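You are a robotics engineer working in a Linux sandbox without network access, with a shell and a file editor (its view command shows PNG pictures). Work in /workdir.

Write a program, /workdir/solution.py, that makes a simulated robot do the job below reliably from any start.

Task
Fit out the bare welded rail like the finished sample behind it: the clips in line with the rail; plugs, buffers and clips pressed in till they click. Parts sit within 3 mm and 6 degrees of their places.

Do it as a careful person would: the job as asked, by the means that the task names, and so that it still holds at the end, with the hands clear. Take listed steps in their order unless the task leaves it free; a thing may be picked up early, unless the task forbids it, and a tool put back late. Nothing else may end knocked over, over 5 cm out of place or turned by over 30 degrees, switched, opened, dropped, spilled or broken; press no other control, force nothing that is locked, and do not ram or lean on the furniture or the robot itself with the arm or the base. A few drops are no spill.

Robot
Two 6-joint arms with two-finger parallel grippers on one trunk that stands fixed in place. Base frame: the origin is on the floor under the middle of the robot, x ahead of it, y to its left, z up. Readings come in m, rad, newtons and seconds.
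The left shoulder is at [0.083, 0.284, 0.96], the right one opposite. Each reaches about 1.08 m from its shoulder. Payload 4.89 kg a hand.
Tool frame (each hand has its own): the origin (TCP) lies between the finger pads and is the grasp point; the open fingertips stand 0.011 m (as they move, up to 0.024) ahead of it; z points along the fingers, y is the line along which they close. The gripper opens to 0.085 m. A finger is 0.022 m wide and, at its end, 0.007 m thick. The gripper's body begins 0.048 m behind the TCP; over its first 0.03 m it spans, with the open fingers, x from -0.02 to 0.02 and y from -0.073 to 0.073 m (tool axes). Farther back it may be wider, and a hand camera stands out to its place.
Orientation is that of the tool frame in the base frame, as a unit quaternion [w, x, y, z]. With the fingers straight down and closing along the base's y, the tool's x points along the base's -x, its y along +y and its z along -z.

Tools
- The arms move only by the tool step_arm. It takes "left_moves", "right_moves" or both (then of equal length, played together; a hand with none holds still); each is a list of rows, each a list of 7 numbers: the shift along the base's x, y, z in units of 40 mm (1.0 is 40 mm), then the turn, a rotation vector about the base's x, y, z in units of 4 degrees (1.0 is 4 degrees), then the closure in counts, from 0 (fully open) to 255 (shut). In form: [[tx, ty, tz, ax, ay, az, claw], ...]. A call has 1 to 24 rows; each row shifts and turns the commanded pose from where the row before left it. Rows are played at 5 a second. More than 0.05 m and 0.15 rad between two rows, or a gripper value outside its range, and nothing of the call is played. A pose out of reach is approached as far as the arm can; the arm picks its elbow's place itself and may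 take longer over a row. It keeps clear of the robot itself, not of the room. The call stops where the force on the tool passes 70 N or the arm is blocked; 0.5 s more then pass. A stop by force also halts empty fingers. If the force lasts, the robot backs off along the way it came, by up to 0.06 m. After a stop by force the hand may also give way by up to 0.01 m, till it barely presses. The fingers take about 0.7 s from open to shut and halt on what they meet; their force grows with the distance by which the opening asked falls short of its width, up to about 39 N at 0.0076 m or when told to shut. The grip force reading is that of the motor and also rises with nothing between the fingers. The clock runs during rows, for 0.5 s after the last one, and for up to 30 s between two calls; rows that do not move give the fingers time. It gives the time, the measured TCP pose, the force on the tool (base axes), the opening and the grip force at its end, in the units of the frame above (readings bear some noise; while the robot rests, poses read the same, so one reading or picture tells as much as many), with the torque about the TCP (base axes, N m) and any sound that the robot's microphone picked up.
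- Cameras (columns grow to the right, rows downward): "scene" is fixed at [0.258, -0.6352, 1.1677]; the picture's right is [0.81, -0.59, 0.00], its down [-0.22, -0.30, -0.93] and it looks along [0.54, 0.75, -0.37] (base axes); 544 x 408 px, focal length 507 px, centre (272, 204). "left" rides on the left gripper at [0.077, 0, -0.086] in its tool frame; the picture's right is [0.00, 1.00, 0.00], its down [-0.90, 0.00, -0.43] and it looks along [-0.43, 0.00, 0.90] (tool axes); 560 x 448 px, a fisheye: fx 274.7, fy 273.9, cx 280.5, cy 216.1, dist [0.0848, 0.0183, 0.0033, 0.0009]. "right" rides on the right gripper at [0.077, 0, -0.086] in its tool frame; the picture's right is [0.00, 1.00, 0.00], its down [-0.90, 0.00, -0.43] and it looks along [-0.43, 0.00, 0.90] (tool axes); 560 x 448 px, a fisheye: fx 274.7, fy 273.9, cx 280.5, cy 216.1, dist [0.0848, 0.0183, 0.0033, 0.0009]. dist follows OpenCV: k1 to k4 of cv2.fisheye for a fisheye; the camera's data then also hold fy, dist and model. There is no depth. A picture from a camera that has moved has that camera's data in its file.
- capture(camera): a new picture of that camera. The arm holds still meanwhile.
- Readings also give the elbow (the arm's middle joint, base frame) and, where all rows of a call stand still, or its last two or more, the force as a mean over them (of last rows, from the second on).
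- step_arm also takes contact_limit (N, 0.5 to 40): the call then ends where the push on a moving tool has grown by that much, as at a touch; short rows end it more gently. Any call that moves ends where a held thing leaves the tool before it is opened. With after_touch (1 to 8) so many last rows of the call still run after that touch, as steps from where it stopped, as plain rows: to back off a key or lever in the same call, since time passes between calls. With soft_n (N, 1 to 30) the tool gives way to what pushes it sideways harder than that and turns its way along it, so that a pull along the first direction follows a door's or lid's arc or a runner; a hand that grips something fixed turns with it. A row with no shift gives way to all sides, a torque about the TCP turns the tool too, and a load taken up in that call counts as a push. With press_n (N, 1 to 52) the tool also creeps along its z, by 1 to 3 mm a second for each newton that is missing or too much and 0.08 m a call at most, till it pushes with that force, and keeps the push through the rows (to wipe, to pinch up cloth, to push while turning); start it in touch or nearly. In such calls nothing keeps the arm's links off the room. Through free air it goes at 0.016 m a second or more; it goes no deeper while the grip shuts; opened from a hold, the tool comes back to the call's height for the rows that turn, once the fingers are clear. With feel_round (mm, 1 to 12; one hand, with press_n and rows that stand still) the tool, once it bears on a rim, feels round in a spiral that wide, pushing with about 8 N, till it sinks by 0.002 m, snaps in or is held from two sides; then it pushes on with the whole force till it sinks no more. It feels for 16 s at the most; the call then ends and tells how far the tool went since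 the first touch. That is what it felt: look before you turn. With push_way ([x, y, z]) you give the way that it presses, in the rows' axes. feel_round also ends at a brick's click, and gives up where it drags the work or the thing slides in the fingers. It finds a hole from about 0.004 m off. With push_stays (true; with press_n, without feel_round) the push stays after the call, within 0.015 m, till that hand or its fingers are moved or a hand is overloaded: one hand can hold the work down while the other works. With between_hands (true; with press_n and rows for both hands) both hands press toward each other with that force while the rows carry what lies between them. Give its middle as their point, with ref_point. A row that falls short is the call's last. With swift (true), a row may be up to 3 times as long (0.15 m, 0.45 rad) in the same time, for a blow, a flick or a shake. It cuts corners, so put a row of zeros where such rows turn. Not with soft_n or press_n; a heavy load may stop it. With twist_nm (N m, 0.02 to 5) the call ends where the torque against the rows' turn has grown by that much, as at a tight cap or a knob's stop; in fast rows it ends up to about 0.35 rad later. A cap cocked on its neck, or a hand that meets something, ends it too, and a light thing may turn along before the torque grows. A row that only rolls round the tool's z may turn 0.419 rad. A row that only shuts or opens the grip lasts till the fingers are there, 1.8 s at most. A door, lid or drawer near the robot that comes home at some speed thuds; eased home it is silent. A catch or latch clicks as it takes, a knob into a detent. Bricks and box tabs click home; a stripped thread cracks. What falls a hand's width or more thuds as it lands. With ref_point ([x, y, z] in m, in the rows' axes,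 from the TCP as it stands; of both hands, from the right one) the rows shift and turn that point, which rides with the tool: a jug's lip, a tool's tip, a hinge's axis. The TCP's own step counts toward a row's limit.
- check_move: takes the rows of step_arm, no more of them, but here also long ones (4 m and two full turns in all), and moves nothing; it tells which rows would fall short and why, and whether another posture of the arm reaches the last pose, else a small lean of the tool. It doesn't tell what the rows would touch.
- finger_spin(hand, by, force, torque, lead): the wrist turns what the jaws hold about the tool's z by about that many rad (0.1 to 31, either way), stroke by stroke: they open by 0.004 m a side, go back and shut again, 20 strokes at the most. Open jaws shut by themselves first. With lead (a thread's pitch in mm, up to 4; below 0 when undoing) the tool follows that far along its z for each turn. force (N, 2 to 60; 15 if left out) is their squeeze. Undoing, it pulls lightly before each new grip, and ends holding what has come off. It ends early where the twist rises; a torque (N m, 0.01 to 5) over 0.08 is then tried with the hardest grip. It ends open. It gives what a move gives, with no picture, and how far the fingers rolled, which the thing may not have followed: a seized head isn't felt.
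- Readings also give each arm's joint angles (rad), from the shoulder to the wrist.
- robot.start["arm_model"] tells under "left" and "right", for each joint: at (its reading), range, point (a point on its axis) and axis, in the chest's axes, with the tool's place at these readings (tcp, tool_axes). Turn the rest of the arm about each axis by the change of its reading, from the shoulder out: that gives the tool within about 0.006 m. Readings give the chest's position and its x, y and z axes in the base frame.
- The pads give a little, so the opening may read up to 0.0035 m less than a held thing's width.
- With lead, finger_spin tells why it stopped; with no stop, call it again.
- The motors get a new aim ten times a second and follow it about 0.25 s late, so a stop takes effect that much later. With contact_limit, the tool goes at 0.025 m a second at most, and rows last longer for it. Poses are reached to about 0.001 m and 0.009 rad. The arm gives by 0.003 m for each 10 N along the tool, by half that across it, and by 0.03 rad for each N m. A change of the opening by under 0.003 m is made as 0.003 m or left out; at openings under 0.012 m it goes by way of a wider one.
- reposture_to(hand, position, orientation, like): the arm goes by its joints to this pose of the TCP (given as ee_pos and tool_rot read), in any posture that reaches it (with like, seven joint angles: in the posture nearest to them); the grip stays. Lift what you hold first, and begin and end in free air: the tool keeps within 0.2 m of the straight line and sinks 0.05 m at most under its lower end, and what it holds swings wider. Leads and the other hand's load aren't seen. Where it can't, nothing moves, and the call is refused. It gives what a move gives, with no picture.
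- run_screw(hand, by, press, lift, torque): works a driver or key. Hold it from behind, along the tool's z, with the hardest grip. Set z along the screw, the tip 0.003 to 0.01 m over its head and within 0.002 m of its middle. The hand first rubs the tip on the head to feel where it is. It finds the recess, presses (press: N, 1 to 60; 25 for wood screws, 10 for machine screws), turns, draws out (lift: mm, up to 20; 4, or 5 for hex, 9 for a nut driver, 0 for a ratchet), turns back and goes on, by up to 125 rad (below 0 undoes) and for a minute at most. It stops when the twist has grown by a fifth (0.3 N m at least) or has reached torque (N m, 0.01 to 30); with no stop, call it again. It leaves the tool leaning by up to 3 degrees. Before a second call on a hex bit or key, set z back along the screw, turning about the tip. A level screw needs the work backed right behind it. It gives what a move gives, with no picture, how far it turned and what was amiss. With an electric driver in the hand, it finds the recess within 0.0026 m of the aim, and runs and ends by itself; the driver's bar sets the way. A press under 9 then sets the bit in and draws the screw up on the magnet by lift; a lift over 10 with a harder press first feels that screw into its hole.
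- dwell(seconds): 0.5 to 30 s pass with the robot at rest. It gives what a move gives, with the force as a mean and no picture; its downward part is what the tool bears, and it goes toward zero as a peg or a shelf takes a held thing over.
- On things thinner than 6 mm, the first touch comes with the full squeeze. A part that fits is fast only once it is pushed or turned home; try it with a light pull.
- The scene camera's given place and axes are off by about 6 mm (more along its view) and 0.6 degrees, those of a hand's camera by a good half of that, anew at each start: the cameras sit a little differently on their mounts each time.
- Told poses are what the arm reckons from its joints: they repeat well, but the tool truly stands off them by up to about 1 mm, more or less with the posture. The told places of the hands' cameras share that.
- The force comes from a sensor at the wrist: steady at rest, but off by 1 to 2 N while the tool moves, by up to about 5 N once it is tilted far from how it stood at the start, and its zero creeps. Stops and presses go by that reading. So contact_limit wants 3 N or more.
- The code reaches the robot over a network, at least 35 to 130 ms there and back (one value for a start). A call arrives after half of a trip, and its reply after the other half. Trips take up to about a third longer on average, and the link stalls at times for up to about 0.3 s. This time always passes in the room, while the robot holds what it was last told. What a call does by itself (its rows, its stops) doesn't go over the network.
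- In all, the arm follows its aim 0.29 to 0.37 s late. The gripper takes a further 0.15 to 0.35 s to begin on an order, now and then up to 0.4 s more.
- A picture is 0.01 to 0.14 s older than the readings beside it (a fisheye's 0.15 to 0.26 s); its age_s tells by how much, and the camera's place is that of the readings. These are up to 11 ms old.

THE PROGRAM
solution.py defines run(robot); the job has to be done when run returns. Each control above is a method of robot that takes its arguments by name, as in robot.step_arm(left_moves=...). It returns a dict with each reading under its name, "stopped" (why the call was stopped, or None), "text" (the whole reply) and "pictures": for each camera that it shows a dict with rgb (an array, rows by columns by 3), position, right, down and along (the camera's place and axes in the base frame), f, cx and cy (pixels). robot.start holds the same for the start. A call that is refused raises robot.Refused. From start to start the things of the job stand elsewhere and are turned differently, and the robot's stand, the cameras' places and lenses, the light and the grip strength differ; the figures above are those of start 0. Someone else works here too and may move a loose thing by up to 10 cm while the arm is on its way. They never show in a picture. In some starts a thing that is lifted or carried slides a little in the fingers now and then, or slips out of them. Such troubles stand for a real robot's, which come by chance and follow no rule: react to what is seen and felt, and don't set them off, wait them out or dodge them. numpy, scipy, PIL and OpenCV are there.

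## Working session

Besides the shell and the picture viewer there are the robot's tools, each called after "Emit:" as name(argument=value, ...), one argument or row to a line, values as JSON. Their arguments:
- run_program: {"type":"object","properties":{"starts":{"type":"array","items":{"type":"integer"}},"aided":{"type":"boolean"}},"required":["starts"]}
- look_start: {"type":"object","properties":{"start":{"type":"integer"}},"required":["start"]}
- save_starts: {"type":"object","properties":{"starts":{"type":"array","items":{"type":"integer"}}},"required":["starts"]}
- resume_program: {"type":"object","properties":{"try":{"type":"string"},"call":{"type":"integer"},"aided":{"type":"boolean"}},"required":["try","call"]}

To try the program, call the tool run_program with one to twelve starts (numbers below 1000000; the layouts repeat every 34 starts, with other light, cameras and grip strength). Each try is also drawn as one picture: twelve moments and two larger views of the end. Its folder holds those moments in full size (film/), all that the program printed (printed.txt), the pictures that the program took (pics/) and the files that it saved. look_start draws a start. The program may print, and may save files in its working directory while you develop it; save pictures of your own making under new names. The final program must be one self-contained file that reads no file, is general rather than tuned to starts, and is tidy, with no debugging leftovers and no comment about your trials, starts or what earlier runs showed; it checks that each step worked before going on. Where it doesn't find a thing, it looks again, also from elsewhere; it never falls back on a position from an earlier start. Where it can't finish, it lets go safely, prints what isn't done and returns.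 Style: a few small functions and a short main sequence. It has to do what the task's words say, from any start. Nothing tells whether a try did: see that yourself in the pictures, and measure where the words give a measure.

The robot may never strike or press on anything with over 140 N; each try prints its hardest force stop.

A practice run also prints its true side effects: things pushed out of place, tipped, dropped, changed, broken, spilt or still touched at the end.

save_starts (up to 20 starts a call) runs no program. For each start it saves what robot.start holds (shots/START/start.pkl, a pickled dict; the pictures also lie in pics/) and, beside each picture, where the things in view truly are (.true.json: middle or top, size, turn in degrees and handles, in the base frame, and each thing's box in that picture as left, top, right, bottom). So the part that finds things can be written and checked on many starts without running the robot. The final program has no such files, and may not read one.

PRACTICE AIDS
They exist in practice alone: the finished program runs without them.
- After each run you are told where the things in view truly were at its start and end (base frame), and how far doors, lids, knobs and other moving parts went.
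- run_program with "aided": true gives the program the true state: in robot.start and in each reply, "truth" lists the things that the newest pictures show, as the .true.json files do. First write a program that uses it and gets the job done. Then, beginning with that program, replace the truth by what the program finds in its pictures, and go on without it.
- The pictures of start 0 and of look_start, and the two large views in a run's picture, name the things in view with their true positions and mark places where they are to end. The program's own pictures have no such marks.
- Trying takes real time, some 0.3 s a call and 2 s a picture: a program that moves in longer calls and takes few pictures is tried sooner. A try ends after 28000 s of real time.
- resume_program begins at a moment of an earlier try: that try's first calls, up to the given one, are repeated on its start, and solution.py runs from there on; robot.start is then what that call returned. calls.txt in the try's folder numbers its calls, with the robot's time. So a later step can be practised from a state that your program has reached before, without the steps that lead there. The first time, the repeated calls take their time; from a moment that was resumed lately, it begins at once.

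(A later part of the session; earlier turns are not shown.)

```bash
cd /workdir; ls; wc -l src/*.py; ls runs | tail -20
```

```text
dev
final_v5.py
final_v6.py
pics
runs
shots
solution.py
src
src_v1
src_v2
src_v3
src_v4
src_v5
src_v6
src_v7
start0
tr.py
v
  184 src/a_geometry.py
  215 src/b_vision.py
  312 src/c_find.py
  182 src/d_arm.py
  205 src/e_plan.py
  342 src/f_job.py
   93 src/z_debug.py
 1533 total
024_start85
024_start95
024_start99
025_start68
025_start72
025_start82
025_start90
025_start99
026_start68
026_start72
026_start74
026_start82
026_start90
026_start99
027_start69
027_start71
027_start73
027_start77
027_start80
027_start88
```

```bash
cd /workdir; cat src/f_job.py
```

```text
# ---------------------------------------------------------------- the job

PECKS = sorted(([i * 1.4 + j % 2 * 0.7, j * 1.2] for i in range(-3, 4) for j in range(-2, 3)),
               key=lambda p: np.hypot(p[0], 1.6 * p[1]))[:27]
SEARCH = [(0.95, 0.2), (0.95, -0.2), (0.75, 0), (0.75, 0.35), (0.75, -0.35), (1.05, 0), (1.0, 0.4), (1.0, -0.4)]


class Job:
    def __init__(self, robot):
        self.robot, self.bench = robot, Bench()
        readings = dict(robot.start)
        self.arms = [Arm(robot, name, readings) for name in ('left', 'right')]
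        self.held, self.aims, self.looked = None, [], []
        self.searches, self.troubles, self.rail_checked = 0, 0, False

    # -- getting about and looking

    def go(self, arm, pose):
        """Move one arm, with the other one out of its way."""
        terrain = Terrain(self.bench.known())
        for other in self.arms:
            if other is not arm:
                self.park(other)
        while terrain.clearance(apply(pose, hand_points(round(arm.opening(), 3))), terrain.tight) < 0:
            pose = lifted(pose, 0.015)
        arm.travel(pose, terrain, apply(self.held.hold, self.held.kind.points) if self.held else np.empty((0, 3)))

    def park(self, arm):
        home = tool_pose([0.5, 0.5 * arm.side, 1.05], 0, 0)
        if apart(arm.pose(), home) > 0.02:
            arm.travel(home, Terrain(self.bench.known()), np.empty((0, 3)))

    def look(self, target, slant=0.0):
        """Look at a place, from somewhere new each time."""
        arm, pose = viewpoint(self.arms, target, Terrain(self.bench.known()), slant, self.looked)
        self.looked.append(pose)
        arm.claw = claw_for(OPEN)
        self.go(arm, pose)
        view = arm.view()
        self.bench.observe(view)
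        return view

    def look_over(self, arm, pose, rise):
        """A view from above a working pose, from where the camera sees the work past the fingertips."""
        over = frame(rise * (UP - (pose[2, 0] > 0) * pose[:3, 2] * [1.3, 1.3, 0])) @ pose
        self.go(arm, arm.tool_at(arm.raised(over, TABLE)))
        return arm.view()

    def survey(self):
        """Look over the whole table with both hands, and calibrate their cameras on the way."""
        far, near = [], []
        for arm in self.arms:
            shots = []
            arm.grip(OPEN)
            for x, z, lean in ((0.68, 1.06, 40 * DEG), (0.70, 1.00, 12 * DEG)):
                self.go(arm, tool_pose([x, 0.18 * arm.side, z], 0, lean))
                shots.append(arm.shot())
            pictures = [self.robot.start['pictures'][arm.name]] + [shot[0] for shot in shots]
            brightest = dict(pictures[1], rgb=np.max([picture['rgb'] for picture in pictures], 0))
            arm.mount = calibrate(View(brightest, *shots[0][1:], np.eye(4)), OPEN)
            far.append(View(*shots[0], arm.mount))
            near.append(View(*shots[1], arm.mount))
        self.bench.views = far + near
        self.bench.observe(*self.bench.views)

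    def search(self):
        """Look at the next of some places on the rail and all over the table."""
        places = list(apply(self.bench.one(RAIL).pose, np.array([*MOUTHS, 0 * UP]))) if self.bench.seats else []
        places += [np.array([x, y, TABLE]) for x, y in SEARCH]
        if self.searches >= 2 * len(places):
            raise Stuck('the search found nothing more')
        self.searches += 1
        self.look(places[(self.searches - 1) % len(places)])

    def check_rail(self):
        """Make sure of the rail's place, and see which of its holes are still open."""
        bench, rail = self.bench, self.bench.one(RAIL)
        view = self.look(rail.pose[:3, 3], 25 * DEG)
        seen = bench.seek_rail(view)
        if not bench.seats and seen < len(HOLES):
            bench.forget(rail)
        if rail not in bench.things or seen < len(bench.open_holes()) - 2 or bare_share(view, rail) > 0.12:
            raise Trouble('the rail is not where it was seen')
        bench.sight_rail(view)
        bench.check_bushes(view)
        self.rail_checked = True

    def read_seats(self):
        """The seats, with the kind of part that the sample has in each."""
        views, stand = self.bench.views, self.bench.one(STAND)
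        for _ in range(4):
            kinds = next(filter(None, (read_sample(view, stand) for view in views)), None)
            if kinds:
                self.bench.seats = [Seat(PLUG, mouth) for mouth in MOUTHS]
                self.bench.seats += [Seat(kind, HOLES[i] * X, i) for i, kind in enumerate(kinds)]
                note('surveyed', bench=self.bench)  #D
                return
            views = [self.look(apply(stand.pose, 0.045 * UP), 55 * DEG)]
        raise Stuck('the sample cannot be read')

    # -- handling the parts

    def inspect(self, part, move, seats):
        """Look closely at a part from over its pick pose, and plan again by what that shows."""
        for _ in range(3):
            arm, planned = move.arm, move.pick
            self.aims, arm.claw = [(arm, planned)], claw_for(move.width + SLACK)
            view = self.look_over(arm, planned, 0.07)
            self.bench.observe(view)
            if not self.bench.confirm(view, part):
                self.bench.forget(part)
                raise Trouble(f'the {part.kind.name} is no longer where it was')
            note('hover', part=part, arm=arm)  #D
            move = plan(self.bench, self.arms, part, seats)
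            if not move:
                raise Trouble(f'no way to take the {part.kind.name}')
            if move.arm is arm and np.abs(move.pick - planned).max() < 0.35 and apart(move.pick, planned) < 0.02:
                break
        note('move', move=move)  #D
        return move

    def grasp(self, move):
        arm = move.arm
        self.aims, arm.claw = [(arm, move.pick)], claw_for(move.width + SLACK)
        self.go(arm, lifted(move.pick, 0.025))
        down = arm.follow([move.pick], 0.005, contact_limit=12) or gap(arm.pose(), move.pick)[0][2] > -2 * MM
        if down:
            arm.settle(move.pick)
            off = apply(np.linalg.inv(arm.pose()), move.pick[:3, 3])
            move.hold = frame(off * [1, 0, 1]) @ move.hold
            arm.grip(0)
        note('gripped', arm=arm, move=move)  #D
        if not down or not move.least < arm.opening() < move.width + 2 * MM:
            self.bench.refuted.append(move.pick @ move.hold)
            raise Trouble(f'missed the {move.kind.name}')

    def take(self, part, move):
        try:
            self.grasp(move)
        finally:
            self.bench.forget(part)
        move.arm.follow([lifted(move.arm.pose(), 0.02)], 0.01, rest=2)
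        note('lifted', load=move.arm.load())  #D
        if move.arm.load()[2] < -4:
            move.arm.follow([move.pick], 0.005)
            raise Trouble(f'the {move.kind.name} is stuck to something heavy')
        self.held = move
        self.check_hold()

    def still_held(self):
        return self.held and self.held.arm.opening() > self.held.least - 2 * MM

    def check_hold(self):
        if not self.still_held():
            raise Trouble(f'the {self.held.kind.name} has slipped out of the fingers')

    def let_go(self, move):
        self.held = None
        move.arm.grip(move.width + SLACK)
        move.arm.shift((0, 0, 0), 2)
        move.arm.shift(0.04 * UP, 3)

    def set_down(self, tool):
        """Lower the held part to this tool pose, or till it touches, and leave it there."""
        arm = self.held.arm
        self.aims.append((arm, tool))
        self.go(arm, lifted(tool, 0.02))
        self.check_hold()
        arm.follow([tool], 0.004, contact_limit=5)
        self.let_go(self.held)

    def move_aside(self, move):
        self.set_down(lifted(move.goal @ np.linalg.inv(move.hold), move.short + 0.5 * MM))
        self.bench.things.append(Thing(move.kind, move.goal))

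    def insert(self, move):
        """Carry the held part to its seat, feel it into the hole and press it home if the grip allows."""
        arm, seat, rail, stem = move.arm, move.seat, self.bench.one(RAIL), -move.kind.low[2]
        on_rail = np.linalg.inv(rail.pose) @ move.goal
        self.aims.append((arm, move.goal @ np.linalg.inv(move.hold)))
        view = self.look_over(arm, lifted(move.goal @ np.linalg.inv(move.hold), stem), 0.055)
        self.check_hold()
        if bare_share(view, rail) > 0.25:
            raise Trouble('the rail has moved')
        self.bench.sight_rail(view)
        note('held', arm=arm, move=move)  #D
        seated, clicks = rail.pose @ on_rail @ np.linalg.inv(move.hold), arm.clicks
        self.go(arm, lifted(seated, stem + 0.035))
        seat.tries += 1
        if not arm.follow([lifted(seated, stem + 6 * MM)], 0.005, contact_limit=8):
            raise Trouble(f'the {seat.kind.name} was stopped on the way down')
        if not self.peck(seated, stem, max(move.short, 0.5 * MM if seat.kind is BUSH else 2.5 * MM)):
            raise Trouble(f'the {seat.kind.name} does not go into its hole')
        seat.filled = True
        if seat.kind is BUSH:
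            seat.done = arm.pose()[2, 3] - seated[2, 3] < move.short + 3 * MM
        elif move.short < 0.5 * MM:
            seat.done = self.press(arm, clicks)
        self.let_go(move)

    def peck(self, seated, stem, stop):
        """Lower the held part's stem at points round the aim till it sinks in."""
        arm, side, top = self.held.arm, seated[:3, 1], stem + 3.5 * MM
        for along, across in PECKS:
            aim = frame((along * np.cross(side, UP) + across * side) * MM + top * UP) @ seated
            arm.follow([aim], 0.01, rest=1)
            arm.settle(aim)
            arm.shift((stop - top) * UP, int((top - stop) / (3 * MM)) + 1, contact_limit=8)
            self.check_hold()
            height = arm.pose()[2, 3] - seated[2, 3]
            note('peck', arm=arm, at=(along, across), depth=stem - height, aim=aim)  #D
            if height < stem - 3.8 * MM:
                return True
            arm.shift(max(0, top - height) * UP)
        return False

    def press(self, arm, clicks):
        """Push straight down, harder step by step, till a further click is heard; then ease off."""
        for _ in range(16):
            load = arm.load()
            if arm.clicks > clicks or load[2] > 52 or not arm.shift(load * [0.25, 0.25, 0] * MM - 4 * MM * UP, 2):
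                break
        note('pressed', arm=arm, load=arm.load(), click=arm.clicks > clicks)  #D
        for _ in range(5):
            if arm.load()[2] > 7:
                arm.shift(0.45 * MM * arm.load(), 2)
        return arm.clicks > clicks

    def press_home(self, seat):
        """Press a part that stands loose in its hole; if that fails, it has to be found anew."""
        seat.tries += 1
        pose, terrain = self.bench.seat_pose(seat), Terrain(self.bench.known(but=seat))
        clip = Thing(CLIP, lifted(pose, 2 * MM))
        move = seat.kind is CLIP and cheapest(picks(self.arms, grips(CLIP, clip.pose, TABLE), clip, terrain))
        try:
            seat.done = move and self.press_held(move) or self.press_top(seat.kind, pose, terrain)
        finally:
            seat.filled = seat.done
        if not seat.done:
            raise Trouble(f'the {seat.kind.name} has not gone home')

    def press_held(self, move):
        """Press a clip held by its ends, which keeps it in line with the rail."""
        clicks = move.arm.clicks
        self.grasp(move)
        home = self.press(move.arm, clicks)
        self.let_go(move)
        return home

    def press_top(self, kind, pose, terrain):
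        """Press with the shut fingertips. A bush has no click: it is home if it is felt at the right height."""
        arm, tool = press_pose(self.arms, kind, pose, terrain)
        self.aims, arm.claw, clicks = [(arm, tool)], claw_for(0), arm.clicks
        self.go(arm, lifted(tool, 0.018))
        arm.settle(lifted(tool, 0.018))
        touched = not arm.shift(-0.027 * UP, 9, contact_limit=6)
        note('touch', arm=arm, height=arm.pose()[2, 3] - tool[2, 3], tool=tool)  #D
        home = touched and (abs(arm.pose()[2, 3] - tool[2, 3]) < 3 * MM if kind is BUSH else self.press(arm, clicks))
        arm.shift(0.04 * UP, 3)
        return home

    def fit_next(self, todo):
        """Bring a part to its seat or a step nearer, strays on the rail first; False if none can be taken."""
        for parts in (list(filter(self.bench.on_rail, self.bench.things)), *map(self.bench.all, PARTS)):
            seats = {part: [seat for seat in todo if seat.kind is part.kind] for part in parts}
            moves = {part: plan(self.bench, self.arms, part, seats[part]) for part in parts if seats[part]}
            part = min(filter(moves.get, moves), key=lambda part: moves[part].cost, default=None)
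            if part:
                move = self.inspect(part, moves[part], seats[part])
                self.take(part, move)
                self.insert(move) if move.seat else self.move_aside(move)
                return True
        return False

    # -- the sequence

    def todo(self):
        return [seat for seat in self.bench.seats if not seat.done and seat.tries < 8]

    def step(self):
        """Do the next thing that is due; False once a last look shows nothing left to do."""
        bench, todo, self.aims = self.bench, self.todo(), []
        if self.troubles > 20:
            raise Stuck('too much has gone wrong')
        if not bench.views:
            self.survey()
        elif not (bench.one(RAIL) and bench.one(STAND)):
            self.search()
        elif not self.rail_checked:
            self.check_rail()
        elif not bench.seats:
            self.read_seats()
        elif not todo:
            self.check_rail()
            return bool(self.todo())
        elif any(seat.filled for seat in todo):
            self.press_home(next(seat for seat in todo if seat.filled))
        elif bench.missing() and self.searches < 4 or not self.fit_next(todo):
            self.search()
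        return True

    def recover(self):
        """After trouble: shun the poses tried, put back what is held, draw clear and look at the place."""
        for arm, pose in self.aims if self.still_held() or not self.held else ():
            arm.failed_at.append(pose)
        with suppress(Trouble):
            if self.still_held():
                self.held.arm.shift(0.02 * UP, 2)
                self.set_down(lifted(self.held.pick, MM))
        self.held, self.searches, self.rail_checked = None, 0, False
        self.troubles += 1
        for arm in self.arms:
            if arm.pose()[2, 3] < 0.95:
                arm.grip(min(OPEN, arm.opening() + SLACK))
                arm.shift(0.05 * UP, 3)
                self.look(arm.pose()[:3, 3] * [1, 1, 0] + TABLE * UP)

    def finish(self):
        """Take both hands clear and tell what isn't done."""
        for arm in self.arms:
            with suppress(Trouble):
                self.park(arm)
        left = [seat.kind.name for seat in self.bench.seats if not seat.done] if self.bench.seats else ['everything']
        print('Not done: ' + ', '.join(left) if left else 'The rail is fitted out like the sample.')


def run(robot):
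    job = Job(robot)
    for _ in range(120):
        try:
            if not job.step():
                break
        except Trouble as trouble:
            print('Trouble:', trouble)
            with suppress(Trouble):
                job.recover()
        except Stuck as reason:
            print('Giving up:', reason)
            break
    job.finish()
```

```bash
cd /workdir; python3 dev/build.py final; cp solution.py final_v7.py; cat src/c_find.py
```

```text
final 1429 lines


# ---------------------------------------------------------------- finding things

def identify(view, like, spot, others, earlier=(), refuted=()):
    """The thing of this sort whose outline best fits the picture near a spot, and earlier patches; or None.
    Poses like those that a grip has refuted count for less."""
    mask, wood = view.mask(like.colour), view.masks['wood']
    foreign = np.clip(1 - mask - wood, 0, 1)
    trust = 1 - foreign if like is STAND else 1 - 0.5 * cv2.dilate(foreign.round(), np.ones((3, 3)))
    free = view.clear * (1 - lookalikes(view, like, others))
    radius = (CLIP_BLOCK if like in BLOCKS else like).radius
    patch = Patch(view, mask, trust * free, spot, 1.35 * radius + 0.008, 56 if like in PARTS else 80)
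    fits = [(doubt * (cost + sum(old.slide(shown(kind, pose, ground), 3)[0] for old in earlier)), kind, pose, ground)
            for kind, stance, ground, doubt in stances(view, like, spot, others)
            for cost, pose in fit_stance(patch, kind, stance, ground)]
    if not fits:
        return None
    _, kind, pose, ground = min(fits, key=lambda fit: fit[0] * 2 ** sum(stand_alike(fit[2], old) for old in refuted))
    inside = patch.cover(shown(kind, pose, ground))
    ring = cv2.dilate(inside, np.ones((9, 9))) - cv2.dilate(inside, np.ones((3, 3)))
    backing = np.max([wood, 1 - view.clear, view.outline([s for thing in others for s in thing.solids()], 3)], 0)
    free, wood, backing = (view.sample(image, patch.points) for image in (free, wood * (1 - mask), backing))
    visible, own, bare = (share(inside, free * what) for what in (1, patch.mask, wood))
    view.scores, view.best = (visible, own, bare, share(ring, free * patch.mask), share(ring, backing)), Thing(kind, pose)  #D
    if visible > 0.65 and own > (0.2 if kind is STAND else 0.7 if view.backdrop else 0.5) and bare < 0.23:
        if share(ring, free * patch.mask) < 0.2 and (kind not in PARTS or share(ring, backing) > 0.72):
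            distance = np.linalg.norm(pose[:3, 3] - view.place) / visible ** 2
            return Thing(kind, pose, distance, (*earlier[-1:], patch) if kind in PARTS else ())


def stand_alike(a, b):
    return apart(a, b) < 0.02 and abs(a[2, 2] - b[2, 2]) < 0.2


def share(zone, what):
    return (zone * what).sum() / (zone.sum() + 1e-6)


def shown(kind, pose, ground):
    return [np.maximum(apply(pose, solid), [-9, -9, ground]) for solid in kind.solids]


def stances(view, like, spot, others):
    """How a thing may stand at a spot (on the table, on a fixture or in a hole), and the doubt of each."""
    def over(pose, half):
        local = apply(np.linalg.inv(pose), view.on_level(view.project(spot), pose[2, 3] + 0.01))
        return (abs(local) < half + 0.004)[:2].all()

    rests = [(rest, 1 + 0.3 * i) for i, rest in enumerate(like.rests)]
    for kind, (rest, doubt) in product(BLOCKS if like in BLOCKS else [] if view.backdrop else [like], rests):
        yield kind, resting(kind, rest, TABLE), TABLE, doubt
    for fixture in others if like in PARTS else ():
        top, half = fixture.pose[2, 3], DECK.max(0) if fixture.kind is RAIL else fixture.kind.high
        if fixture.kind in (RAIL, *BLOCKS) and over(fixture.pose, half):
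            if like is not PLUG:
                yield like, frame(top * UP), top, 0.7 if like is CLIP and not view.backdrop else 1.3
            yield from ((like, resting(like, rest, top), top, 1.3 * doubt) for rest, doubt in rests)


def fit_stance(patch, kind, stance, ground):
    """The two best distinct ways to shift and spin a stance onto the patch, with their squared misfits."""
    def under(cell, pose):
        middle, ray = apply(pose, kind.middle), patch.ray(cell)
        return frame(patch.place + ray * (middle[2] - patch.place[2]) / ray[2] - middle) @ pose

    def rough(pose):
        cost, cell = patch.slide(shown(kind, under(np.zeros(2), pose), ground), len(patch.mask) // 5)
        return cost, under(cell, pose)

    def misfit(pose):
        return patch.misfit(shown(kind, pose, ground))

    def moved(pose, x):
        return frame([x[0] * MM, x[1] * MM, 0]) @ spun(pose, x[2] * MM / kind.radius * UP)

    span = 360 if abs(stance[2, 2]) < 0.9 else 360 // kind.symmetry if kind.symmetry else 1
    guesses = [pose for _, pose in sorted((rough(spun(stance, yaw * DEG * UP)) for yaw in range(0, span, 15)),
                                          key=lambda guess: guess[0])]
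    others = [pose for pose in guesses if np.linalg.norm(gap(guesses[0], pose)[1]) > 50 * DEG]
    for guess in guesses[:1] + others[:1]:
        pose = moved(guess, solve(lambda x: np.append(misfit(moved(guess, x)), 0.02 * x), 3))
        yield (misfit(pose) ** 2).sum(), pose


def lookalikes(view, kind, others):
    """Where known things show that could be taken for one of this kind."""
    alike = [t for t in others if t.kind is STAND or t.kind.colour == kind.colour
             or kind.colour in ('white', 'dark') and t.kind not in BLOCKS]
    return view.outline([solid for thing in alike if thing is not view.backdrop for solid in thing.solids()], 2)


def blobs(view, kind, known):
    """Spots in the work area where the picture shows this kind's colour and no known thing."""
    mask = view.masks[kind.colour] * view.clear * (1 - lookalikes(view, kind, known))
    if view.backdrop:
        mask = cv2.morphologyEx(mask, cv2.MORPH_OPEN, np.ones((7, 7)))
    elif kind.colour == 'white':
        mask = mask * (1 - view.masks['dark'])
    elif kind not in PARTS:
        mask = cv2.morphologyEx(mask, cv2.MORPH_CLOSE, np.ones((15, 121 if kind is STAND else 15)))
    _, _, stats, centres = cv2.connectedComponentsWithStats((mask > 0.5).astype(np.uint8))
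    spots = view.on_level(centres, TABLE + min(0.015, kind.radius))
    sides = np.sort(kind.high - kind.low)
    back = min([WORK_AREA[1, 0]] + [thing.pose[0, 3] + 0.06 for thing in known if thing.kind is STAND])
    for spot, pixels in zip(spots[1:], stats[1:, cv2.CC_STAT_AREA]):
        area = pixels * (np.linalg.norm(spot - view.place) / view.focal[0]) ** 2
        if (WORK_AREA[0] < spot[:2]).all() and (spot[:2] < [back, WORK_AREA[1, 1]]).all() and pixels > 15:
            if 0.08 * sides[0] * sides[2] < area < 6 * sides[1] * sides[2]:
                yield spot


def bare_share(view, thing):
    """How much of a thing's outline shows bare table instead. The rail's walls mirror it, so its top counts."""
    solids = [apply(thing.pose, solid) for solid in ([DECK] if thing.kind is RAIL else thing.kind.solids)]
    inside = cv2.erode(view.outline(solids, 0), np.ones((5, 5))) * view.clear
    return (inside * (view.masks['wood'] > 0.9)).sum() / (inside.sum() + 10)


def find_holes(view, rail):
    """Rays to the middles of those of the rail's holes that show near their expected places."""
    cell = 0.25 * MM
    grid = np.dstack([*np.mgrid[-80:81, -80:81][::-1] * cell, np.zeros((161, 161))])
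    rays = {}
    for i in range(len(HOLES)):
        points = apply(rail, grid + HOLES[i] * X)
        dark = (view.sample(view.mask('shade'), points) > 0.5).astype(np.uint8)
        free = cv2.erode(view.sample(view.clear, points), np.ones((9, 9)), borderValue=0)
        if view.sample(view.masks['gold'], points)[40:-40, 40:-40].mean() > 0.2:
            continue
        for contour in cv2.findContours(dark, cv2.RETR_EXTERNAL, cv2.CHAIN_APPROX_NONE)[0]:
            hull = cv2.convexHull(contour)
            m, radius = cv2.moments(hull), cv2.minEnclosingCircle(hull)[1]
            widths = np.array([2 * np.sqrt(m['m00'] / np.pi), 2 * radius]) * cell
            if abs(widths - BORES[i]).max() < 2 * MM and free[hull[:, 0, 1], hull[:, 0, 0]].min() > 0.9:
                middle = (np.array([m['m10'] / m['m00'], m['m01'] / m['m00'], 80]) - 80) * cell
                rays[i] = unit(apply(rail, middle + HOLES[i] * X) - view.place)
    return rays


def covered(view, mouth):
    """Whether a near view shows a plug on this mouth: it makes a wider dark patch than the open bore does."""
    grid = apply(mouth, np.dstack([*np.mgrid[-30:31, -30:31] * MM, np.zeros((61, 61))]))
    dark = view.sample(ramp(-view.tones[..., 2], 0.3, 0.45) * view.clear, grid)
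    near = apart(view.pose, mouth) < min(0.3, 2 * (view.place[2] - mouth[2, 3]))
    return near and cv2.blur(dark, (39, 39))[20:-20, 20:-20].max() > 0.96


def align_rail(view, rail, rays):
    """The rail's pose that puts its holes on these rays."""
    holes, seen = HOLES[list(rays), None] * X, np.array(list(rays.values()))
    level = resting(RAIL, rail, TABLE)

    def moved(x):
        return frame(x[:3] * [5, 5, 0.5] * MM) @ spun(level, x[3] * 0.5 * DEG * UP)

    def residual(x):
        return np.append((unit(apply(moved(x), holes) - view.place) - seen) * view.focal[0] / 0.3, x)

    return moved(least_squares(residual, np.zeros(4), loss='soft_l1', f_scale=2).x)


def read_sample(view, stand):
    """Which part the sample has in each hole, or None if this view doesn't tell."""
    along = np.arange(-132, 132)
    line = apply(stand.pose, np.array([[[x, 0, z] for x in along] for z in range(38, 56)]) * MM)
    if view.sample(view.clear, line).min() < 0.5:
        return None
    red, gold = (view.sample(view.masks[colour], line).reshape(-1, 6, 44).mean((0, 2)) > 0.06
                 for colour in ('red', 'gold'))
    for way in (1, -1):
        if (gold[::way] == (BORES > 10 * MM)).all() and (red & ~gold).any():
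            return [BUSH if g else BUFFER if r else CLIP for r, g in zip(red[::way], gold[::way])]


class Bench:
    """What is known to be on the table, and the seats on the rail."""

    def __init__(self):
        self.things, self.seats, self.views, self.refuted = [], [], [], []

    def all(self, kind):
        return [thing for thing in self.things if thing.kind is kind]

    def one(self, kind):
        return next(iter(self.all(kind)), None)

    def seat_pose(self, seat):
        return self.one(RAIL).pose @ frame(seat.place)

    def known(self, but=None):
        fitted = [Thing(seat.kind, self.seat_pose(seat)) for seat in self.seats if seat.filled and seat is not but]
        return [thing for thing in self.things if thing is not but] + fitted

    def add(self, thing):
        """Take note of a thing, if there is one: as loose, or as standing in its seat."""
        if not thing or self.on_rail(thing) and thing.kind not in self.missing():
            return
        seat = next((seat for seat in self.seats if self.sits_in(thing, seat) and seat.tries < 4), None)
        if seat:
            seat.filled = True
        else:
            self.things.append(thing)

    def sits_in(self, thing, seat):
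        shift = thing.pose[:3, 3] - self.seat_pose(seat)[:3, 3]
        return thing.kind is seat.kind and thing.pose[2, 2] > 0.9 and np.linalg.norm(shift) < 6 * MM

    def on_rail(self, thing):
        local = apply(np.linalg.inv(self.one(RAIL).pose), thing.middle()) if self.seats else np.ones(3)
        return thing.kind in PARTS and (abs(local - 0.03 * UP) < [0.2, 0.036, 0.05]).all()

    def missing(self):
        """The kinds of part of which fewer are known than the rail takes."""
        return [kind for kind in PARTS
                if len(self.all(kind)) < sum(seat.kind is kind and not seat.filled for seat in self.seats)]

    def forget(self, thing):
        self.things = [other for other in self.things if other is not thing]

    def on_table(self, points):
        """Whether the first look round showed wood at all of these points."""
        return np.max([view.sample(view.masks['wood'], points[None]) for view in self.views], 0).min() > 0.5

    def observe(self, *views):
        """Check what is known against these views, then add what is new in them."""
        for view in views:
            for thing in self.things:
                if thing.kind is not RAIL:
                    self.review(view, thing)
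        for kind in (STAND, RAIL, BUSH_BLOCK, BUSH, BUFFER, PLUG, CLIP):
            for view in views[::-1] if kind in PARTS else views:
                for spot in blobs(view, kind, self.known()):
                    if kind not in (STAND, RAIL) or not self.one(kind):
                        self.add(identify(view, kind, spot, self.known(), (), self.refuted))
            if kind in (STAND, RAIL) and not self.one(kind):
                return
        for seat in self.seats if PLUG in self.missing() else ():
            free = seat.kind is PLUG and not seat.filled and all(thing.perch is not seat for thing in self.things)
            if free and covered(views[-1], self.seat_pose(seat)):
                self.things.append(Thing(PLUG, self.seat_pose(seat), perch=seat))
        for kind in (PLUG, CLIP):
            if kind in self.missing():
                view = against_rail(views[-1], self.one(RAIL), self.known())
                for spot in blobs(view, kind, self.known()):
                    self.add(identify(view, kind, spot, self.known()))

    def review(self, view, thing):
        """Refit a thing that has shifted or is seen from much nearer; drop it if it has gone."""
        bare = bare_share(view, thing) / (1 if thing.kind in PARTS else 0.5)
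        nearer = np.linalg.norm(thing.middle() - view.place) < 0.7 * thing.seen_from
        whole = view.sample(view.clear, apply(thing.pose, thing.kind.points)[None]).mean() > 0.85
        if (bare > 0.3 or nearer and whole) and not self.refit(view, thing) and bare > 0.6:
            self.forget(thing)

    def refit(self, view, thing):
        """Fit a thing anew in this view; False if the view doesn't show it."""
        if thing.perch:
            thing.pose = self.seat_pose(thing.perch)
        if thing.perch or any(patch.place is view.place for patch in thing.patches):
            return True
        others, earlier = self.known(but=thing), thing.patches if bare_share(view, thing) < 0.3 else ()
        if thing.kind in (PLUG, CLIP) and self.on_rail(thing):
            view = against_rail(view, self.one(RAIL), others)
        found = identify(view, thing.kind, thing.middle(), others, earlier, self.refuted)
        if found:
            vars(thing).update(vars(found))
        return bool(found)

    def confirm(self, view, part):
        """Whether a close view bears a part out; one fitted from near need only show no bare table."""
        return part in self.things and (self.refit(view, part) or part.seen_from < 0.35 and not self.on_rail(part)
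                                        and bare_share(view, part) < 0.15)

    def open_holes(self):
        return set(range(len(HOLES))) - {seat.hole for seat in self.seats if seat.filled}

    def seek_rail(self, view):
        """Keep the rail's pose, or take one near its outline that shows more of the open holes; gives their number."""
        def count(pose):
            return len(holes & set(find_holes(view, pose)))

        rail, holes = self.one(RAIL), self.open_holes()
        if count(rail.pose) < len(holes):
            outlines = filter(None, (rail, identify(view, RAIL, rail.middle(), self.known(but=rail))))
            poses = [outline.pose @ frame(shift * MM * X) @ turn(flip * UP)
                     for outline, shift, flip in product(outlines, range(-100, 101, 20), (0, np.pi))]
            best = max((pose for pose in poses if not self.seats or pose[:3, 0] @ rail.pose[:3, 0] > 0), key=count)
            if count(best) > max(count(rail.pose), len(holes) > 1):
                rail.pose = best
                self.things = [thing for thing in self.things if not self.on_rail(thing)]
        return count(rail.pose)

    def sight_rail(self, view):
        """Place the rail exactly by the holes that are seen open. What has clicked in cannot have left its hole."""
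        rail = self.one(RAIL)
        fast = [seat.hole for seat in self.seats if seat.done and seat.kind is not BUSH]
        rays = {hole: ray for hole, ray in find_holes(view, rail.pose).items() if hole not in fast}
        if rays:
            rail.pose = align_rail(view, rail.pose, rays)
        for seat in self.seats:
            if seat.hole in rays:
                seat.filled = seat.done = False
        note('sighted', seen=set(rays), bench=self)  #D

    def check_bushes(self, view):
        """No click tells that a bush is home, and nothing holds it there, so see that each one is."""
        for seat in self.seats:
            if seat.kind is BUSH and seat.filled:
                found = identify(view, BUSH, self.seat_pose(seat)[:3, 3], self.known(but=seat))
                if not (found and self.sits_in(found, seat)):
                    seat.filled = seat.done = False
```

```bash
cd /workdir; cat src/e_plan.py; cat dev/x_hole.py
```

```text
# ---------------------------------------------------------------- planning

LEANS = np.array([0, 12, -12, 24, -24, 37, -37, 45, -45, 53, -53]) * DEG
SLACK = 10 * MM      # how much wider than a part the fingers stand before and after holding it


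@dataclass
class Grip:
    """A way to hold a part."""
    kind: Kind
    hold: np.ndarray             # the part's pose in the tool frame
    width: float
    cost: float
    least: float                 # the narrowest opening that counts as holding it


@dataclass
class Move(Grip):
    """A grip with which an arm takes a part and brings it to a seat or, with no seat, to a free spot."""
    arm: Arm = None
    pick: np.ndarray = None      # the tool's pose at the beginning
    goal: np.ndarray = None      # the part's pose at the end
    short: float = 0.0           # how far above the goal the fingers have to stop
    seat: Seat = None


def cheapest(moves):
    return min((move for move in moves if move and move.cost < np.inf), key=lambda move: move.cost, default=None)


def pinch(spot, depth, width, azimuth, lean):
    """Tool pose with the pads centred on a spot and their lowest corner some depth below it."""
    way, slope = -1 if lean < 0 else 1, np.tan(abs(lean)) + 1e-9
    middle = (min(depth / slope, 0.022 / np.cos(lean) - depth * slope) - depth * slope) / 2
    corner = spot - depth * UP - way * middle * heading(azimuth)
    return tool_pose(corner, azimuth, lean) @ frame([-way * 0.011, 0, -fingertip(width)])


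def repeats(poses, earlier):
    """For each pose, how many of the earlier ones are much like it."""
    return sum((abs(poses - old)[:, :3] < [0.3, 0.3, 0.3, 0.03]).all((1, 2)) for old in earlier)


def strain(arm, poses, opening, terrain):
    """How awkward it is to work at each tool pose; infinite where it is out of reach or something is in the way."""
    joints, in_reach, housings = arm.posture(poses)
    _, _, elbow, pitch, _, roll = joints.T
    points = apply(poses, hand_points(round(opening, 3)))
    free = (terrain.clearance(points, terrain.tight) > 0.5 * MM) & (terrain.clearance(housings, terrain.wide) > 0.07)
    cramped = terrain.clearance(points, terrain.roomy) < 0.5 * MM
    cost = (cramped + 2 * repeats(poses, arm.failed_at) + 1 + poses[:, 2, 2]
            + 3 * np.maximum(0, 0.9 - elbow) + np.maximum(0, -0.4 - pitch) + 0.03 * roll ** 2
            + 3 * np.maximum(0, abs(roll) - 2.7) + 0.1 * abs(poses - arm.pose()).max((1, 2)))
    return np.where(free & in_reach & arm.posture(lifted(poses, 0.08))[1], cost, np.inf)


def grips(kind, pose, ground):
    """The ways to hold a part squarely where it lies."""
    floor = pose[2, 3] if pose[2, 2] > 0.9 else ground
    axes = [axis for axis in range(3) if abs(pose[2, axis]) < 0.1 and (axis != 1 or kind is CLIP)]
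    for axis, way, lean in product(axes, (1,) if abs(pose[2, 2]) > 0.9 else (1, -1), LEANS):
        width = kind.high[axis] - kind.low[axis]
        spot = apply(pose, (kind.middle[2] if axis == 2 else kind.grip) * UP)
        depth = min(spot[2] - floor - 2 * MM, 10 * MM)
        tool = pinch(spot, depth, width, bearing(way * pose[:3, axis]) - np.pi / 2, lean)
        yield Grip(kind, np.linalg.inv(tool) @ pose, width, 1.5 * (axis > 0), width - 3 * MM)


def holding(arm, grip, poses, terrain, leeway=MM):
    """For each pose of a part: the cost of holding it there, the tool's pose, and how far short of it to stop."""
    tools = poses[:, None] @ grip.kind.spins @ np.linalg.inv(grip.hold)
    costs, shorts = np.full(tools.shape[:2], np.inf), np.zeros(tools.shape[:2])
    usable = (abs(tools[..., 2, 1]) < 0.1) & (tools[..., 2, 2] < -np.cos(54 * DEG))
    usable[usable] = arm.posture(tools[usable])[1]
    if usable.any():
        points = np.vstack([hand_points(round(grip.width + extra, 3)) for extra in (0, SLACK)])
        short = np.maximum(0, 1.5 * MM - terrain.clearance(apply(tools[usable], points), terrain.tight))
        cost = strain(arm, lifted(tools[usable], short), grip.width + SLACK, terrain) + 60 * short
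        costs[usable], shorts[usable] = np.where(short < leeway, cost, np.inf), short
    best = np.arange(len(poses)), costs.argmin(1)
    return costs[best], tools[best], shorts[best]


def picks(arms, ways, part, terrain):
    """The beginnings of moves: each arm with each of these grips that it can take the part with."""
    for grip, arm in product(ways, arms):
        (cost,), (tool,), _ = holding(arm, grip, part.pose[None], terrain)
        if cost < np.inf:
            yield Move(**dict(vars(grip), cost=grip.cost + cost), arm=arm, pick=tool)


def rough_picks(arms, part, ground, doubt, terrain):
    """Moves that get hold of a part at any angle, off its middle or only just, good enough to bring it clear.
    Where its place is in doubt, the fingers come down that much wider apart."""
    head, points = apply(part.pose, part.kind.grip * UP), apply(part.pose, part.kind.points)
    depths = np.minimum([9 * MM, 4 * MM], head[2] - ground - 2 * MM)
    ways = np.array(list(product(np.arange(-13, 54, 6) * DEG, np.array([0, 5, -5, 9, -9]) * MM, depths)))
    for azimuth in np.arange(0, 360, 7.5) * DEG:
        side = heading(azimuth + np.pi / 2)
        span = (points - head) @ side
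        spot, width = head + side * (span.min() + span.max()) / 2, np.ptp(span)
        tools = np.array([pinch(spot + off * heading(azimuth), deep, width, azimuth, lean) for lean, off, deep in ways])
        above = apply(tools, hand_points(OPEN))[..., 2].min(1) > ground - 5 * MM
        poorness = np.where(above, 4 + 100 * (width + abs(ways[:, 1]) - ways[:, 2]), np.inf)
        for arm in arms:
            costs = poorness + strain(arm, tools, width + doubt + SLACK, terrain)
            tool = tools[costs.argmin()]
            if costs.min() < np.inf:
                yield Move(part.kind, np.linalg.inv(tool) @ part.pose, width + doubt, costs.min(), 7 * MM, arm, tool)


def carried(move, goals, terrain, onward=0, seats=None):
    """The move, carried on to the best of these goals; onward is the cost of what follows from each."""
    if not len(goals):
        return None
    leeway = min(-move.kind.low[2] - 5 * MM, 25 * MM) if seats else 10 * MM
    costs, tools, shorts = holding(move.arm, move, goals, terrain, leeway)
    best = np.argmin(costs + onward)
    return replace(move, cost=move.cost + (costs + onward)[best], hold=np.linalg.inv(tools[best]) @ goals[best],
                   goal=goals[best], short=shorts[best], seat=seats and seats[best])


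def free_spots(bench, terrain):
    """Places on the table before the rail with room round them, the handiest first."""
    spots = box(range(640, 900, 40), range(-400, 401, 40), [TABLE / MM])
    rings = lathe((25, 0), (50, 0))
    spots = spots[[bench.on_table(spot + rings) for spot in spots] & (terrain.height(spots, terrain.wide) < TABLE + MM)]
    return spots[np.argsort(np.linalg.norm((spots - [0.76, 0, TABLE]) * [1, 0.5, 1], axis=1))]


def stopovers(arms, part, spots, seats, targets, terrain):
    """Ever more poses in which to set a part down on its way to these seats, with the cost of going on from each."""
    kind, goals, onward = part.kind, np.empty((0, 4, 4)), np.empty(0)
    for rest in [rest for rest in kind.rests[:2] if rest[2, 2] > -0.3] + [frame(axes=part.pose[:3, :3])]:
        rest = resting(kind, rest, TABLE)
        yaws = range(0, 90 if abs(rest[2, 2]) > 0.9 else 360, 30)
        poses = np.array([frame(spot * [1, 1, 0]) @ turn(yaw * DEG * UP) @ rest for spot in spots for yaw in yaws])
        costs = np.full(len(poses), np.inf)
        for grip, arm in product(grips(kind, rest, TABLE), arms):
            move = Move(**vars(grip), arm=arm)
            last = cheapest([carried(move, targets, terrain, seats=seats), carried(move, goals, terrain, onward)])
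            if last:
                costs = np.minimum(costs, 1 + last.cost + holding(arm, grip, poses, terrain)[0])
        ranked = np.argsort(costs.reshape(len(spots), -1), 0, 'stable') * len(yaws) + np.arange(len(yaws))
        best = [i for i in ranked.flat[:100] if costs[i] < np.inf]
        goals, onward = np.vstack([goals, poses[best]]), np.append(onward, costs[best])
        if part.pose[2, 2] < -0.9 and abs(rest[2, 2]) < 0.9:      # turned a little too little, it falls into this rest
            tipped = [resting(kind, spun(pose, 17 * DEG * unit(np.cross(UP, pose[:3, 2]))), TABLE) for pose in poses]
            goals, onward = np.vstack([goals, np.array(tipped)[best]]), np.append(onward, costs[best] + 1)
        yield goals, onward


def plan(bench, arms, part, seats):
    """The best move that gets a part to one of these seats, or a step nearer to one; None if there is none."""
    terrain = Terrain(bench.known(but=part))
    ground = terrain.height(part.middle(), terrain.tight)
    ground = ground if ground < apply(part.pose, part.kind.points)[:, 2].min() + 15 * MM else TABLE
    targets = np.array([bench.seat_pose(seat) for seat in seats])
    doubt = 16 * MM * bench.on_rail(part)
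    ways = grips(part.kind, part.pose, ground) if part.perch or not doubt else ()
    moves = list(picks(arms, [replace(grip, width=grip.width + doubt) for grip in ways], part, terrain))
    best = None if doubt else cheapest(carried(move, targets, terrain, seats=seats) for move in moves)
    spots = [] if best and best.cost < 4 else free_spots(bench, terrain)[:40]
    if not len(spots):
        return best
    for goals, onward in stopovers(arms, part, spots, seats, targets, terrain):
        best = cheapest([best, *(carried(move, goals, terrain, onward) for move in moves)])
        if best:
            return best
    rough = rough_picks(arms, part, ground, doubt, terrain)
    return cheapest(carried(move, goals, terrain, onward) for move in sorted(rough, key=lambda move: move.cost)[:12])


def easiest(arms, poses, costs):
    """The arm and the pose with the lowest of the costs, given per arm; None if all are infinite."""
    which, best = np.unravel_index(np.argmin(costs), (len(arms), len(poses)))
    return (arms[which], poses[best]) if costs[which][best] < np.inf else None


def press_pose(arms, kind, seat_pose, terrain):
    """Arm and tool pose that put the shut fingertips on the top of a seated part."""
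    top = apply(seat_pose, kind.high[2] * UP)
    azimuths = bearing((seat_pose @ kind.spins)[:, :3, 1])
    poses = np.array([pinch(top, 0, 0, azimuth, lean) for azimuth, lean in product(azimuths, LEANS)])
    costs = [strain(arm, poses, 0, terrain) + 0.2 * abs(poses - arm.pose()).max((1, 2)) for arm in arms]
    best = easiest(arms, poses, costs)
    if not best:
        raise Trouble(f'no room to press the {kind.name}')
    return best


def viewpoint(arms, target, terrain, slant, used):
    """Arm and tool pose that show a target from about this slant; rather not one that was used before."""
    ways = np.array(list(product(range(-180, 180, 30), range(-36, 61, 12)))) * DEG
    for distance in (0.27, 0.37, 0.5, 0.7):
        poses = np.array([tool_pose(target - distance * tool_pose(target, *way)[:3, 2], *(way - [0, 12 * DEG]))
                          for way in ways]) @ frame(-CAMERA_PLACE)
        roomy = terrain.clearance(apply(poses, hand_points(OPEN)), terrain.wide) > 0.02
        costs = np.where(roomy, 2 * abs(abs(ways[:, 1]) - slant) + 2 * repeats(poses, used), np.inf)
        best = easiest(arms, poses, [costs + strain(arm, poses, OPEN, terrain) for arm in arms])
        if best:
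            return best
    raise Trouble('no way to look there')


_ins, _seen = Job.insert, []


def _insert(self, move):
    g = np.random.default_rng(int(move.arm.pose()[0, 3] * 1e5))
    if move.kind is not PLUG and move.seat not in _seen:
        _seen.append(move.seat)
        if g.random() < 0.6:
            arm, seated = move.arm, move.goal @ np.linalg.inv(move.hold)
            off = np.r_[g.normal(0, 0.002, 2), 0]
            h = g.uniform(0.005, 0.045)
            self.go(arm, frame(off) @ lifted(seated, h - move.kind.low[2]))
            arm.grip(move.width + 0.012); arm.shift((0, 0, 0), 2)
            raise Trouble(f'test drop {move.kind.name} {h * 1000:.0f}')
    _ins(self, move)


Job.insert = _insert
```

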